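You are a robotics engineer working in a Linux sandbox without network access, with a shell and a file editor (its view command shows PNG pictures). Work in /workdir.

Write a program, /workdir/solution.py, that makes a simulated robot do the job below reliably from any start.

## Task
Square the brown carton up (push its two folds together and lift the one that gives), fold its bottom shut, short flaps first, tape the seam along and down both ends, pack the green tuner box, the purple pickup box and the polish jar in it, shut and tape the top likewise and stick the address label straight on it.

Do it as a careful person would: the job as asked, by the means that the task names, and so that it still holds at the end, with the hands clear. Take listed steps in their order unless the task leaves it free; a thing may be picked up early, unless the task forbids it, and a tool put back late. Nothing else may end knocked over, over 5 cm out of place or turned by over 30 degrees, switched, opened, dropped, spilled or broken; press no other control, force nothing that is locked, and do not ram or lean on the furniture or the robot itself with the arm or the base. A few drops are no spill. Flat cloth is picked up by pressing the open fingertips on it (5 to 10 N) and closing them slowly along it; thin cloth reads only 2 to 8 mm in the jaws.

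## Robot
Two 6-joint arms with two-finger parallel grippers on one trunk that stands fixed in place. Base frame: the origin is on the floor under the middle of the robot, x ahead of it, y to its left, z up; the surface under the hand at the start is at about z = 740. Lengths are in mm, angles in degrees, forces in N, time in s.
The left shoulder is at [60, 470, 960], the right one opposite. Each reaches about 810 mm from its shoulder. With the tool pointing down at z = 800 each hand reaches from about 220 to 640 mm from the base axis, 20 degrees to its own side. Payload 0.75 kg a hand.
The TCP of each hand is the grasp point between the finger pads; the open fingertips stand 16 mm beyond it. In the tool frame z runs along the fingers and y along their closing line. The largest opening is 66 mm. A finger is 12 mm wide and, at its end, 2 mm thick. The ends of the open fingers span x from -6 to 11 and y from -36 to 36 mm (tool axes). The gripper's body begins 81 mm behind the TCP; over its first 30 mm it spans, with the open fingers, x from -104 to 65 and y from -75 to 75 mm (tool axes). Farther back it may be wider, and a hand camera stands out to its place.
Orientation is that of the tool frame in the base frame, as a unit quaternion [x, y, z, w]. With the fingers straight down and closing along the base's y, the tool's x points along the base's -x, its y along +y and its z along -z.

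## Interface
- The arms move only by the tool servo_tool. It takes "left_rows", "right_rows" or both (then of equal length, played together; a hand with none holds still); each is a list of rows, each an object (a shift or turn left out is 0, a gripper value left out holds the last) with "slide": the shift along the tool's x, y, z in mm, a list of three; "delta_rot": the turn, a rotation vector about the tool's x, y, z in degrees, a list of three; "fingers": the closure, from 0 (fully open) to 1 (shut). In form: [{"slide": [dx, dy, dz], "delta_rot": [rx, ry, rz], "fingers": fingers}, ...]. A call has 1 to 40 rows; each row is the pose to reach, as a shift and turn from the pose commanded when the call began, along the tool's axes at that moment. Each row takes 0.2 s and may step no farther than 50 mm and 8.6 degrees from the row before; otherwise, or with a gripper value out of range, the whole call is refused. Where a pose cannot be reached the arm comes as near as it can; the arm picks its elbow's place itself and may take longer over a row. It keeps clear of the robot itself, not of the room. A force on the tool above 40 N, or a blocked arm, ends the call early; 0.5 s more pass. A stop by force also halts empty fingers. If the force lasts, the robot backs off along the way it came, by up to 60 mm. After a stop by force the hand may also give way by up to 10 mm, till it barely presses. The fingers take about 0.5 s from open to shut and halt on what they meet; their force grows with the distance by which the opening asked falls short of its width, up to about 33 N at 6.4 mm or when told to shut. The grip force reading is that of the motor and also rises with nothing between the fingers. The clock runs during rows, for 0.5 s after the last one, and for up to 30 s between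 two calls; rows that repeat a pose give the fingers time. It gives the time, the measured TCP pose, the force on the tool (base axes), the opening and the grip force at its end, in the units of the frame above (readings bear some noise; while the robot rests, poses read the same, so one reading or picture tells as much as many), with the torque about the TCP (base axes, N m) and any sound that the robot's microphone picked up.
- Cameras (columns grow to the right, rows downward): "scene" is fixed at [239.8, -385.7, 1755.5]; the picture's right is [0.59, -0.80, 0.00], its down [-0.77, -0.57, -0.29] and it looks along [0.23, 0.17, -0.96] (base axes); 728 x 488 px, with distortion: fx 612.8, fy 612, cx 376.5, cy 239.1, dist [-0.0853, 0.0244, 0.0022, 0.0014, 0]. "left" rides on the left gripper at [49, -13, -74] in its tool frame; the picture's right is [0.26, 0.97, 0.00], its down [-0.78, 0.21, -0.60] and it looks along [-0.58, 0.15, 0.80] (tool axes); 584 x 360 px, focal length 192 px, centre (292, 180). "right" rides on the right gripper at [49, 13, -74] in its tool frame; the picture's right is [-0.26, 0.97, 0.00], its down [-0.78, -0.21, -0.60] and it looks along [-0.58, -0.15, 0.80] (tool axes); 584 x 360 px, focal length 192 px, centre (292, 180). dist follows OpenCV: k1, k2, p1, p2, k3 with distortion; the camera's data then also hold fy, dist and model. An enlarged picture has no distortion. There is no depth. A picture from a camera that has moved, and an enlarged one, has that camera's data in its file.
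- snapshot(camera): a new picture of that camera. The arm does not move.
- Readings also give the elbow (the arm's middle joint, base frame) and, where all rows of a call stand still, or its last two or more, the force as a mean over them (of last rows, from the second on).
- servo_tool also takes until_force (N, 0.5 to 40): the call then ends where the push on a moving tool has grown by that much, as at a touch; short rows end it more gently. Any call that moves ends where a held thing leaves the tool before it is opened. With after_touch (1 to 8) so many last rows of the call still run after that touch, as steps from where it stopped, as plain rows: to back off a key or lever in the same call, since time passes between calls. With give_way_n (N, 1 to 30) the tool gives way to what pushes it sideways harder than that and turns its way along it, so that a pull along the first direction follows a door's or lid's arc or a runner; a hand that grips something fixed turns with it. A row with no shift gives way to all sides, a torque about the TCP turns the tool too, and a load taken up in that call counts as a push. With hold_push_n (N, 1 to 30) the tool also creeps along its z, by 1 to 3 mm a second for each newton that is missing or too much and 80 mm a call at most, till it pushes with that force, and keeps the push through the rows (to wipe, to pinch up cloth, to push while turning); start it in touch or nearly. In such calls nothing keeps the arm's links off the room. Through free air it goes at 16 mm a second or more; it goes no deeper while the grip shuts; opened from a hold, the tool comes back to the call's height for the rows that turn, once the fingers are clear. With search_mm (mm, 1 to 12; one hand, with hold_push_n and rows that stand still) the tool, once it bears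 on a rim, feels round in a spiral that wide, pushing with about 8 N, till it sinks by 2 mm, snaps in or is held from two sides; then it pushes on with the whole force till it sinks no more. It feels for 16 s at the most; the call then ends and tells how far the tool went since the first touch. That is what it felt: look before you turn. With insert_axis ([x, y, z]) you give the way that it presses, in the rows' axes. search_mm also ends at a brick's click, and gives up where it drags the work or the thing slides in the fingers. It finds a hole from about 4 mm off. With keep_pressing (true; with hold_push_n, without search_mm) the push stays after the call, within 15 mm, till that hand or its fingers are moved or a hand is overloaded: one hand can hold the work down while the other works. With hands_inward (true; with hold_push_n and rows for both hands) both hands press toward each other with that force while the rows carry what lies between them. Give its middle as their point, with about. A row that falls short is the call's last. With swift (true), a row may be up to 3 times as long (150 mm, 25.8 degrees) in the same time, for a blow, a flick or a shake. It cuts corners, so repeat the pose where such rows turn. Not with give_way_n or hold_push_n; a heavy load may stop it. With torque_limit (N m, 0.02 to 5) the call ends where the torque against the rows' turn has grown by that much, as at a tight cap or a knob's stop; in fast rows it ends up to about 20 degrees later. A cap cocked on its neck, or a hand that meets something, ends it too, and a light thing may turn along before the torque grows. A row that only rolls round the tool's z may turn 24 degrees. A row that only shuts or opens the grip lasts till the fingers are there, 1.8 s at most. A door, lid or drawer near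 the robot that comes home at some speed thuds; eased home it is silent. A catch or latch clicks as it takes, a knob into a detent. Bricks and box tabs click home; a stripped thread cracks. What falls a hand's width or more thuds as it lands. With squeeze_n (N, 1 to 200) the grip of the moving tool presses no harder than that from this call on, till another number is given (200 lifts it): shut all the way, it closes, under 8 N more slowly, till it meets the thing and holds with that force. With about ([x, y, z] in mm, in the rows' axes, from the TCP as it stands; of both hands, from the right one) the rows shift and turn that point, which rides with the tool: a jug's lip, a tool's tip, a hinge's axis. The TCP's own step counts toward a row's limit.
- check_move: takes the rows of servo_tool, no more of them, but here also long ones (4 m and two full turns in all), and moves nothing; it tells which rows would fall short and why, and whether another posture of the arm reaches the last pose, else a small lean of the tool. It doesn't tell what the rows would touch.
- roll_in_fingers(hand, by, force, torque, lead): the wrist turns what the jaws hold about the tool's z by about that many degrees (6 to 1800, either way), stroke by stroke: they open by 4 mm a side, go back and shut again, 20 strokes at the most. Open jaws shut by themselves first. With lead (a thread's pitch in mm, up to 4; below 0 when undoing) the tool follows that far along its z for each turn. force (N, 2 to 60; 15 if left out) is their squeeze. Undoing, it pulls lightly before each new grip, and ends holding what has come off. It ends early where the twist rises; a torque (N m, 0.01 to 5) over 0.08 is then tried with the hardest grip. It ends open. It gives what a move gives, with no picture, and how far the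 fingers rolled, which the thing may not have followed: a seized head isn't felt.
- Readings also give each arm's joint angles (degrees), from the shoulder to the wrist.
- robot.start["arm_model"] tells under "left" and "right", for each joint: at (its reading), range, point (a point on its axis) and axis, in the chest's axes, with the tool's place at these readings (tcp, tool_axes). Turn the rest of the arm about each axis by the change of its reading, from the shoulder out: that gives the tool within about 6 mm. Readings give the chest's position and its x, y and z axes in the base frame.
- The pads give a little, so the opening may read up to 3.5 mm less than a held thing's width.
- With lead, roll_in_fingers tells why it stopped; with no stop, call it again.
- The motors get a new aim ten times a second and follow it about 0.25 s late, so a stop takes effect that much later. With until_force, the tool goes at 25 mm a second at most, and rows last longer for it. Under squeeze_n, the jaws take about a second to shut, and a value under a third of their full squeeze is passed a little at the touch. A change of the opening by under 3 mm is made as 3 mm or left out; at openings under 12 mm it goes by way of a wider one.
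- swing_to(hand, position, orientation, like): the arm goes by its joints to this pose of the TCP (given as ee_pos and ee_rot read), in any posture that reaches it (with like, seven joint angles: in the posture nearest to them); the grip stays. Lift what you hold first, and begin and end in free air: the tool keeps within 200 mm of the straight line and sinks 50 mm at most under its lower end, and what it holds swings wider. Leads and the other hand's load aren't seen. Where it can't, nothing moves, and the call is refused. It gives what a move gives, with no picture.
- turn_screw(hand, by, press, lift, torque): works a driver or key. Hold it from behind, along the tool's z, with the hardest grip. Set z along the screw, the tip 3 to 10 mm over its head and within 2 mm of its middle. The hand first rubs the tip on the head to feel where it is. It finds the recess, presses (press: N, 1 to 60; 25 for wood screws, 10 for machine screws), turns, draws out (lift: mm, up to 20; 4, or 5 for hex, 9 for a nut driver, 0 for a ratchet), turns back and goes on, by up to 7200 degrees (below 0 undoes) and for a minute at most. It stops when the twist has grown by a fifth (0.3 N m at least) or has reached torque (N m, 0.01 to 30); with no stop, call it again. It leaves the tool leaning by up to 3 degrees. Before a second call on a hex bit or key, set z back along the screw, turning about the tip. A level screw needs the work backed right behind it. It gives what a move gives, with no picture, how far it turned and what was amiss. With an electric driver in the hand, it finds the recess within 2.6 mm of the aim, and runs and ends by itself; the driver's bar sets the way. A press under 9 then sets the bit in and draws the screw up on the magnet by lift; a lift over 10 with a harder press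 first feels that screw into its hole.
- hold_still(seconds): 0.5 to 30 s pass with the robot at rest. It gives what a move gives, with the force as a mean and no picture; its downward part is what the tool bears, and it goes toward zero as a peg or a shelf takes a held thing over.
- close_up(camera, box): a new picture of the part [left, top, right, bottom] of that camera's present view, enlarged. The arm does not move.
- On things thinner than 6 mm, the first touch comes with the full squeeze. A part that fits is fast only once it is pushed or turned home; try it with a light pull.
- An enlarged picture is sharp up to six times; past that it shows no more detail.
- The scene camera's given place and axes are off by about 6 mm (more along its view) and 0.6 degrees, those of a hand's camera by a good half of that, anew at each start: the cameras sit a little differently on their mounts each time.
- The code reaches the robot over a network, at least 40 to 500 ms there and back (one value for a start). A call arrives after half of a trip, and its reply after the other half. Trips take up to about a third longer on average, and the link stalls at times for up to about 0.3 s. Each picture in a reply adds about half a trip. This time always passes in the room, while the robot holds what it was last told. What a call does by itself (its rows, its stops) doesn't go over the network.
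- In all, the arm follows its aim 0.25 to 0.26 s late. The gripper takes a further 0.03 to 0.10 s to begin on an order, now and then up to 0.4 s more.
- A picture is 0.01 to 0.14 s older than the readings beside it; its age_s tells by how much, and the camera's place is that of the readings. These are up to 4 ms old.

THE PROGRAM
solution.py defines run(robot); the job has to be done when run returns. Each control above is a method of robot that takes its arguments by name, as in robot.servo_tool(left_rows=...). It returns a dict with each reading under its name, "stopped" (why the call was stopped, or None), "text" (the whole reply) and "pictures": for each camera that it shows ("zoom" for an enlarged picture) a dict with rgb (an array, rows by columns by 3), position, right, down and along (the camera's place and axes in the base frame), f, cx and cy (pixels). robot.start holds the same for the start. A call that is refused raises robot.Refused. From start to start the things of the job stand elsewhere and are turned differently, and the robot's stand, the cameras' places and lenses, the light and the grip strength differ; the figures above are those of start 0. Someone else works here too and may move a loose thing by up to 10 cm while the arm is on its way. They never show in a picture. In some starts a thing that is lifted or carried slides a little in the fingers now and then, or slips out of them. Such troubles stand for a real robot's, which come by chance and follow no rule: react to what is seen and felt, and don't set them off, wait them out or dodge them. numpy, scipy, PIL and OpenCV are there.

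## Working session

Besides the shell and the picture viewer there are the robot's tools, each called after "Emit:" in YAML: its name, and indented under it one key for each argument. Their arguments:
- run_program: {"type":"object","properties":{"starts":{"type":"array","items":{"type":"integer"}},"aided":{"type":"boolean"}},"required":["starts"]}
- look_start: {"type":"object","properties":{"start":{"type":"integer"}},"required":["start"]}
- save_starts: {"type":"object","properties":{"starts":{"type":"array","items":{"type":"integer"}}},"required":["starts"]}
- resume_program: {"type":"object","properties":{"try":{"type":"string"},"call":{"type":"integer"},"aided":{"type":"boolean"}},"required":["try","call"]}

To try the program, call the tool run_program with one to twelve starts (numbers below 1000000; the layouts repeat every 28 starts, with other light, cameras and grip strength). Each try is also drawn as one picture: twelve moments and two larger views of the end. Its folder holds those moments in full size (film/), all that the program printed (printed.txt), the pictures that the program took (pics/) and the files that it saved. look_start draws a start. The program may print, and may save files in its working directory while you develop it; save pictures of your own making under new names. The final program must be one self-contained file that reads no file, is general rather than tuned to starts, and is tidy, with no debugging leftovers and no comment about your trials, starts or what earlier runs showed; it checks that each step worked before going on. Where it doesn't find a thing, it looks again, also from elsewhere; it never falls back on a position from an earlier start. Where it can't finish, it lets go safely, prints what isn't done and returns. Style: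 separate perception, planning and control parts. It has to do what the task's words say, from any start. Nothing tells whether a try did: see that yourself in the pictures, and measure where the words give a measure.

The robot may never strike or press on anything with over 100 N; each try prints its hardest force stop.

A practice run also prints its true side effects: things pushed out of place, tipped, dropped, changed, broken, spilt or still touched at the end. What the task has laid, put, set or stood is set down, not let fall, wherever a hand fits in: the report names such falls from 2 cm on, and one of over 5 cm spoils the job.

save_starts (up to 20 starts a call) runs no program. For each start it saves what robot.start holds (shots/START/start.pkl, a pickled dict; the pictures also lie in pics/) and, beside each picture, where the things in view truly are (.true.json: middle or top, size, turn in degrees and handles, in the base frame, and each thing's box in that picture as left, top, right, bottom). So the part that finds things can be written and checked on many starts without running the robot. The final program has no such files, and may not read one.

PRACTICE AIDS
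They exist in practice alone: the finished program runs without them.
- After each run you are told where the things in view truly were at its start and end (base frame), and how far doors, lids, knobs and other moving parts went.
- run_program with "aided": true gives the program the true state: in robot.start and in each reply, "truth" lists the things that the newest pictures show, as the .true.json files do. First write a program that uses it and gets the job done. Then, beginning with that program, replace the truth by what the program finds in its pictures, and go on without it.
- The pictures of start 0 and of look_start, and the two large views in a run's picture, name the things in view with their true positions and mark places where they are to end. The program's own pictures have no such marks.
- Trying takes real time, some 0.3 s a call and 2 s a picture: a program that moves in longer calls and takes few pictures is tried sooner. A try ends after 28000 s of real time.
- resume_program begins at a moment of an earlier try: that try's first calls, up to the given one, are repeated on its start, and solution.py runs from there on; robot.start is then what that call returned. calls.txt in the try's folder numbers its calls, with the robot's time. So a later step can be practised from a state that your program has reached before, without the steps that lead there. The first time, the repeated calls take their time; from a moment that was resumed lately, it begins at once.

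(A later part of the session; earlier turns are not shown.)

```bash
cd /workdir; cat dev/mont.py | head -20; ls runs/065_start32/pics | grep png | tail -40 | head -12 | tr '\n' ' '; python3 - <<'EOF'
from PIL import Image
d='/workdir/runs/065_start32/pics/'
a=[Image.open(d+n+'.png').convert('RGB') for n in ('268_scene','271_zoom','280_zoom','291_left')]
a[0]=a[0].crop((150,120,514,364))
W=Image.new('RGB',(1400,940))
for i,x in enumerate(a): W.paste(x.resize((700,470),Image.LANCZOS),(700*(i%2),470*(i//2)))
W.save('/workdir/tmp/m.jpg',quality=88)
EOF
```

```text
import sys,glob,cv2,numpy as np,os
# usage: mont.py rundir [cols] [width] [filter...]
d=sys.argv[1]; d=d if os.path.isdir(d) else sorted(glob.glob('/workdir/runs/%03d_*'%int(d)))[0] if d!='last' else sorted(glob.glob('/workdir/runs/*'))[-1]
cols=int(sys.argv[2]); w=int(sys.argv[3]); sel=sys.argv[4:]
fs=[f for f in sorted(glob.glob(d+'/pics/*.png')) if not os.path.basename(f).startswith('000')]
if sel:
    out=[]
    for s in sel:
        if ':' in s: out+=fs[slice(*[int(a) if a else None for a in s.split(':')])]
        else: out+=[f for f in fs if s in os.path.basename(f)]
    fs=out
h=int(w*0.66); ims=[]
for f in fs:
    im=cv2.imread(f); k=min(w/im.shape[1],h/im.shape[0]); im=cv2.resize(im,None,fx=k,fy=k,interpolation=cv2.INTER_AREA)
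    im=(255*(im/255.)**0.75).astype(np.uint8)
    c=np.zeros((h,w,3),np.uint8); c[:im.shape[0],:im.shape[1]]=im[:h,:w]
    cv2.putText(c,os.path.basename(f)[:-4],(5,18),0,0.55,(0,255,255),1); ims.append(c)
while len(ims)%cols: ims.append(np.zeros_like(ims[0]))
cv2.imwrite('/workdir/tmp/m.jpg',np.vstack([np.hstack(ims[i:i+cols]) for i in range(0,len(ims),cols)]),[1,88]); print(d,len(fs))
239_left.png 240_right.png 241_scene.png 245_scene.png 248_scene.png 250_left.png 251_right.png 252_scene.png 254_right.png 268_scene.png 270_scene.png 271_zoom.png 
```

View /workdir/tmp/m.jpg

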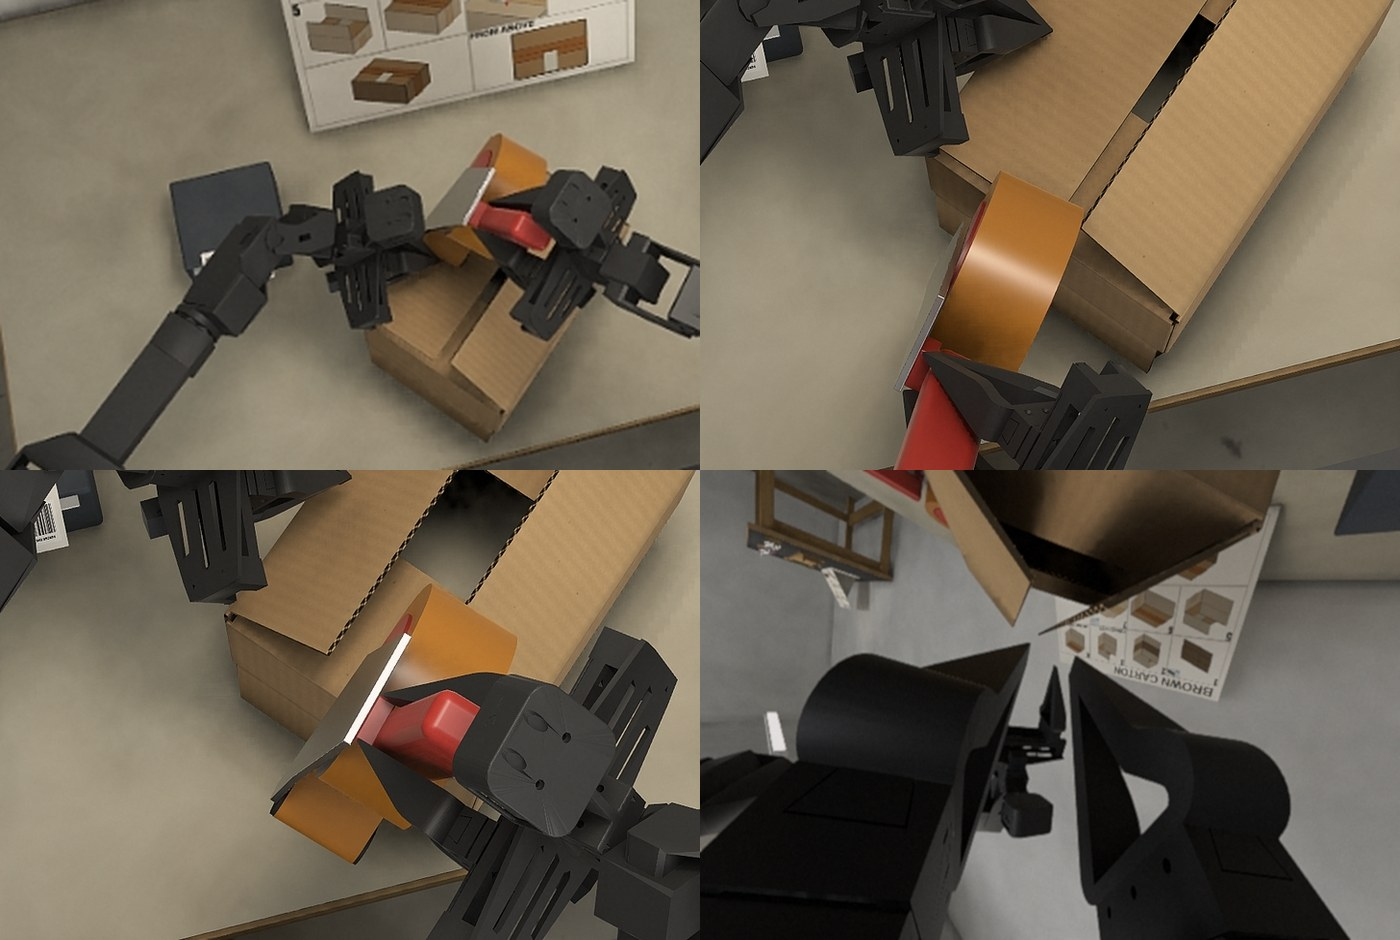

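```bash
cd /workdir; head -2 runs/065_start32/calls.txt; tail -1 runs/065_start32/calls.txt; grep -c . runs/065_start32/notes.txt; head -5 runs/065_start32/notes.txt | cut -c1-200; grep -l -E "snap" runs/*/log.txt runs/*/printed.txt | head; cat dev/gungeo.py | head -24; cat dev/e8.py
```

```text
1 2.2 s servo_tool
2 3.0 s swing_to
307 544.3 s snapshot
0
runs/045_start4/log.txt
runs/048_start4/log.txt
runs/030_start4/printed.txt
runs/049_start18/printed.txt
runs/049_start26/printed.txt
runs/049_start4/printed.txt
runs/049_start9/printed.txt
exec(open('dev/base.py').read())
import json
im=cv2.imread('runs/003_start0/pics/006_zoom.png'); c=json.load(open('runs/003_start0/pics/006_zoom.json'))
im5=cv2.imread('runs/003_start0/pics/005_zoom.png'); c5=json.load(open('runs/003_start0/pics/005_zoom.json'))
def back(c,u,v,z):
    d=np.array(c['along'])+np.array(c['right'])*(u-c['cx'])/c['f']+np.array(c['down'])*(v-c['cy'])/c['f']
    return np.array(c['position'])+d*(z-c['position'][2])/d[2]
def proj(c,P):
    d=P-np.array(c['position']); z=d@np.array(c['along'])
    return np.stack([c['cx']+c['f']*(d@np.array(c['right']))/z,c['cy']+c['f']*(d@np.array(c['down']))/z],-1)
hub=back(c5,335,147,798); a=back(c5,320,257,787); b=back(c5,231,452,787)
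print(hub,a,b, np.linalg.norm(a-b))
u=unit(a-b); v=np.cross(Z,u)
s=4
U,V=np.meshgrid(np.arange(-200,150,1/s),np.arange(80,-90,-1/s))
P=np.array([hub[0],hub[1],793])+U[...,None]*u+V[...,None]*v
m=proj(c5,P).astype(np.float32)
o=cv2.remap(im5,m[...,0],m[...,1],cv2.INTER_CUBIC); o=(255*(o/255.)**0.6).astype(np.uint8)
for x in range(-200,150,20):
    cv2.line(o,((x+200)*s,0),((x+200)*s,o.shape[0]),(200,200,0),1); cv2.putText(o,str(x),((x+200)*s+2,12),0,0.4,(0,255,255))
for y in range(-80,81,20):
    cv2.line(o,(0,(80-y)*s),(o.shape[1],(80-y)*s),(200,200,0),1); cv2.putText(o,str(y),(2,(80-y)*s-2),0,0.4,(0,255,255))
cv2.imwrite('tmp/m.jpg',o)
def run(robot):
    rig=start(robot,{h:np.zeros(6) for h in HANDS}); optics=Optics(); views=[]; tr={}
    def shot(c):
        r=robot.snapshot(camera=c); v=View(c,r['pictures'][c],rig.arm[c].read.copy() if c in HANDS else None,optics); v.hide(robot_solids(rig,c))
        views.append((c,r['pictures'][c],v.read,v.hidden)); tr.update({t['name']:t for t in things(r)})
    room=[Block(pose((600,0,780)),(900,2400,100)),Block(pose((850,-150,900)),(400,700,300))]
    P=(430,-230,740)
    L=[looking('left',(440,150,740),-30,65,480),looking('left',P,-75,48,600),looking('left',P,-50,45,520,-50),looking('left',P,-100,42,570,40),looking('left',P,-75,45,520,150),looking('left',(430,-120,740),-50,65,480,-110)]
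    R=[looking('right',P,20,60,520),looking('right',P,75,45,520),looking('right',P,-15,48,480,-20),looking('right',P,40,75,470,-60),looking('right',P,50,52,470,140),looking('right',(440,-560,740),-10,65,480)]
    for l,r in zip(L,R):
        for h,T in (('left',l),('right',r)):
            print(h,I(T[:3,3]),ease(h,[T]),[I(q) for q in postures(h,T)[:1]])
    for l,r in zip(L,R):
        travel(rig,'left',l,room,1); travel(rig,'right',r,room,1); shot('left'); shot('right')
        if l is L[0] or l is L[-1]: shot('scene')
    pickle.dump((views,tr),open('views.pkl','wb'))
```

```bash
cd /workdir; for r in 045_start4 048_start4; do echo == $r; grep -n -i -E "gun|rip|snap" runs/$r/log.txt | cut -c1-150 | head -24; done; ls runs/048_start4/pics | grep png | tail -22 | tr '\n' ' '; grep -n -A32 "^def x_\(tape\|gun\)" runs/048_start4/solution.py | cut -c1-200 | head -50
```

```text
== 045_start4
2:[pressed] t=252 roller -133,-1,-28 phi -45 lag 1,0,3 F -13,-9,-9 w 22  heard: rip
3:     ~ C 356,-200,876 y-67.0 t90; gun 546,-416,953 y113.0 t90; wall 88; Blrfb 90,90,90,89
4:[up] t=255 roller -129,2,0 phi -36 lag -2,0,8 F -6,0,-14 w 22  heard: rip
5:     ~ C 356,-200,876 y-67.0 t90; gun 540,-403,1003 y112.0 t91; wall 88; Blrfb 90,90,90,89
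7:     ~ C 356,-200,876 y-67.0 t90; gun 517,-356,1045 y127.0 t88; wall 88; Blrfb 90,90,90,89
8:[top] t=260 roller -81,19,-12 phi 11 lag 22,-4,29 F -16,11,-9 w 26  heard: rip
9:     ~ C 356,-200,876 y-67.0 t90; gun 479,-281,1064 y-82.0 t80; wall 88; Blrfb 90,90,90,89
10:     ~ C 326,-114,876 y-72.0 t90; gun 462,-253,1052 y-114.0 t84; wall 87; Blrfb 88,89,54,56
12:     ~ C 263,57,876 y-77.0 t90; gun 364,-28,1048 y-76.0 t85; wall 87; Blrfb 88,88,56,52
14:     ~ C 264,69,876 y-76.0 t90; gun 347,32,1036 y-70.0 t88; wall 87; Blrfb 89,88,60,48
15:     ~ C 264,69,876 y-76.0 t90; gun 347,32,1035 y-70.0 t88; wall 87; Blrfb 89,88,60,48
16:[down] t=275 roller 126,3,-28 phi 62 lag 6,0,-10 F 8,-5,9 w 22  heard: snap
17:     ~ C 264,69,876 y-76.0 t90; gun 349,30,1012 y-70.0 t88; wall 87; Blrfb 89,88,73,46
18:     ~ C 264,69,876 y-76.0 t90; gun 349,30,1012 y-70.0 t88; wall 87; Blrfb 89,88,73,46
20:     ~ C 264,69,876 y-76.0 t90; gun 356,12,1016 y-71.0 t88; wall 87; Blrfb 89,88,74,46
22:     ~ C 248,113,876 y-77.0 t90; gun 358,-2,997 y-73.0 t87; wall 87; Blrfb 89,88,73,46
24:     ~ C 245,124,876 y-78.0 t90; gun 363,-17,988 y-76.0 t87; wall 87; Blrfb 88,88,53,46
26:     ~ C 239,142,876 y-79.0 t90; gun 348,18,998 y-76.0 t87; wall 87; Blrfb 88,88,53,46
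27:     ~ C 239,142,876 y-79.0 t90; gun 348,18,998 y-76.0 t87; wall 87; Blrfb 88,88,53,46
== 048_start4
1:[top] t=275 roller 116,13,3 phi -13 lag -2,-4,18 F -4,5,-2 w 22  heard: rip, rip, rip, snap
2:     ~ C 361,-213,876 y-67.0 t90; gun 420,-140,1047 y119.0 t88; wall 88; Blrfb 90,90,90,90
4:     ~ C 362,-214,876 y-67.0 t90; gun 391,-76,1064 y-82.0 t88; wall 88; Blrfb 90,90,90,90
6:     ~ C 362,-214,876 y-67.0 t90; gun 391,-75,1065 y-80.0 t89; wall 88; Blrfb 90,90,90,90
8:     ~ C 362,-214,876 y-67.0 t90; gun 349,35,1026 y-68.0 t88; wall 88; Blrfb 90,90,90,90
10:     ~ C 362,-214,876 y-67.0 t90; gun 349,35,1002 y-68.0 t88; wall 88; Blrfb 90,90,90,90
12:     ~ C 362,-214,876 y-67.0 t90; gun 349,34,974 y-68.0 t88; wall 88; Blrfb 90,90,90,90
14:     ~ C 362,-214,876 y-67.0 t90; gun 350,26,938 y-70.0 t86; wall 88; Blrfb 90,90,90,90
16:     ~ C 362,-214,876 y-67.0 t90; gun 353,19,918 y-71.0 t86; wall 88; Blrfb 90,90,90,90
18:     ~ C 366,-224,876 y-66.0 t90; gun 353,8,896 y-73.0 t84; wall 88; Blrfb 90,90,90,90
20:     ~ C 368,-231,876 y-65.0 t90; gun 355,-1,886 y-76.0 t82; wall 88; Blrfb 90,90,90,90
209_zoom.png 214_scene.png 215_zoom.png 217_zoom.png 219_zoom.png 221_zoom.png 224_zoom.png 226_zoom.png 228_zoom.png 230_zoom.png 232_zoom.png 234_zoom.png 
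```

```bash
cd /workdir; tail -32 runs/048_start4/solution.py | cut -c1-230 | grep -v '^RESUME'; grep -n -A6 "^def gun_pose\|^ROLLER\|^GUN_GRASP" runs/048_start4/solution.py | cut -c1-160 | head -24; for r in 046 047; do grep -E "roller" runs/${r}_*/log.txt | cut -c1-120 | head -8; done
```

```text
    for s,phi,f in np.broadcast(ss,phis,force):
        x,z,th=track(s,off); P.append(gun_at(U,x,z,phi)@G); F.append(-f*U[:3,:3]@vec(np.sin(np.radians(th)),0,np.cos(np.radians(th))))
    return rig.play({'right':P},push={'right':np.array(F)},loose=True)
def roller_at(rig,U,G,tag):
    g=inv(U)@rig.at('right')@inv(G); print('[%s] t=%.0f roller %s phi %.0f lag %s F %s w %.0f %s'%(tag,rig.reply['t'],I(apply(g,ROLLER)),np.degrees(np.arctan2(-g[0,0],-g[2,0])),I(rig.arm['right'].lag@U[:3,:3]),I(rig.arm['right'].f

def go(rig,U,G,pts,n=6):
    """pts: (x,z,phi,fx,fz); from the last one on"""
    P=[];F=[]; a=np.array(MEMO['g'],float)
    for b in pts:
        b=np.array(b,float); k=max(1,int(max(np.linalg.norm((b-a)[:2])/n,abs(b-a)[2]/4,np.abs(b-a)[3:].max()/3)+.99))
        for t in np.linspace(a,b,k+1)[1:]: P.append(gun_at(U,t[0],t[1],t[2])@G); F.append(U[:3,:3]@vec(t[3],0,t[4]))
        a=b
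    MEMO['g']=a
    return rig.play({'right':P},push={'right':np.array(F)},loose=True)
def run(robot):
    rig=start(robot); U=MEMO['U']; G=GTd(29.5); MEMO['g']=(-40,18,-12,3,-10)
    Zm=lambda t:(roller_at(rig,U,G,t),look(rig,'left',apply(U,(135,0,-15)),80))
    S=lambda x:U@tip_pose((x,0,-55),aim(tilt(-X,65),-Y))
    rig.move('left',left_pose(U,30,0,50),push=0*Z); rig.move('left',left_pose(U,170,0,40),S(150),S(127))
    go(rig,U,G,[(110,18,-12,3,-10)],10); roller_at(rig,U,G,'top'); zoom_at(rig,apply(U,(0,0,-15)),130)
    go(rig,U,G,[(123,18,-5,3,-8),(131,16,10,1,-6)],4); roller_at(rig,U,G,'corner'); zoom_at(rig,apply(U,(0,0,-15)),130)
    rig.move('left',S(200),tip_pose((480,120,900),aim(tilt(way(-110,0),95),-X)))
    Zm('free')
    go(rig,U,G,[(135,10,35,-1,-4),(136,0,58,-1,-3)],4); Zm('round')
    go(rig,U,G,[(136,-25,58,-1,-3)],4); Zm('down')
    go(rig,U,G,[(136,-55,58,-1,-3)],4); Zm('down')
    for x,z,phi in ((138,-58,48),(146,-62,38),(156,-66,28),(175,-70,28)):
        go(rig,U,G,[(x,z,phi,0,-3)],4); Zm('cut')


698:ROLLER=vec(105.7,-62.3,0)
699-def GTd(d,u=-80): return pose((u,-22.5,-3),ry(-d)@np.diag([1.0,-1,-1]))
700-def gun_truth(r):
701-    t=[t for t in things(r) if t['name']=='red tape gun'][0]; R=rz(t['yaw']); return pose(np.array(t['centre'])+R@vec(36,8,0),R)
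702-def gun_at(U,x,z,phi,y=0):
703-    u=-(np.cos(np.radians(phi))*Z+np.sin(np.radians(phi))*X); R=np.column_stack([u,np.cross(Y,u),Y])
704-    return U@pose(vec(x,y,z)-R@ROLLER,R)
[beside] t=250 roller -144,1,-52 phi -5 lag -1,-1,2 F -4,-12,-6 w 22 
[pressed] t=254 roller -130,1,-35 phi -5 lag 1,-2,2 F -3,-2,-10 w 22 
[up] t=255 roller -129,0,-9 phi -5 lag -1,-1,-2 F -2,-3,-13 w 22 
[corner] t=258 roller -117,-1,25 phi -7 lag -6,0,-2 F 1,-2,-12 w 22 
[top] t=262 roller -31,7,19 phi -13 lag -5,-6,1 F -1,-9,6 w 22  heard: rip, rip
[top] t=269 roller 30,7,19 phi -14 lag -4,-5,2 F -4,9,1 w 22  heard: rip
[top] t=272 roller 120,9,19 phi -14 lag -4,-7,2 F -7,8,2 w 22  heard: rip, rip
[pressed] t=254 roller -127,2,-32 phi -26 lag -3,-1,5 F -6,-1,-14 w 22  heard: rip
[up] t=256 roller -126,2,-16 phi -26 lag -3,0,4 F -5,-1,-14 w 22  heard: rip
[up] t=258 roller -125,1,-3 phi -26 lag -4,1,5 F -5,-1,-13 w 22  heard: rip
[up] t=259 roller -120,-1,19 phi -25 lag -4,1,0 F -5,0,-11 w 22 
[corner] t=261 roller -113,0,30 phi -19 lag -7,2,2 F -3,-3,-11 w 22 
[over] t=263 roller -84,6,20 phi -13 lag -5,-3,5 F -5,-10,9 w 22  heard: rip
[top] t=266 roller -28,8,18 phi -15 lag -3,-5,4 F -5,-10,11 w 22  heard: rip, rip
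[top] t=275 roller 121,10,14 phi -15 lag -1,-4,9 F -6,6,3 w 22  heard: rip, rip, rip
```

```bash
cd /workdir; python3 dev/mont.py runs/048_start4 3 460 zoom; cat runs/048_start4/log.txt | grep -v '~' | cut -c1-130 | head -14
```

```text
runs/048_start4 11
[top] t=275 roller 116,13,3 phi -13 lag -2,-4,18 F -4,5,-2 w 22  heard: rip, rip, rip, snap
[corner] t=278 roller 136,17,-4 phi 8 lag 0,-6,20 F -11,11,-10 w 22 
[free] t=284 roller 137,16,-3 phi 9 lag -1,-5,19 F -7,6,-7 w 22 
[round] t=288 roller 139,11,-21 phi 55 lag 4,-1,14 F -25,15,-8 w 22 
[down] t=291 roller 138,12,-44 phi 55 lag 4,-2,13 F 6,-2,1 w 22 
[down] t=293 roller 139,12,-73 phi 55 lag 4,-3,12 F 4,-3,1 w 22 
[cut] t=295 roller 134,19,-112 phi 53 lag 0,0,0 F -15,10,-4 w 22 stopped in row 3 (right hand): the force on the tool passed its l
[cut] t=296 roller 131,21,-134 phi 51 lag 0,0,0 F -15,10,-4 w 22 stopped in row 3 (right hand): the force on the tool passed its l
[cut] t=298 roller 128,28,-161 phi 49 lag 0,0,0 F -13,7,-4 w 22 stopped in row 3 (right hand): the force on the tool passed its li
[cut] t=300 roller 125,31,-174 phi 46 lag 0,0,0 F -10,7,-1 w 22 stopped in row 3 (right hand): the force on the tool passed its li
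```

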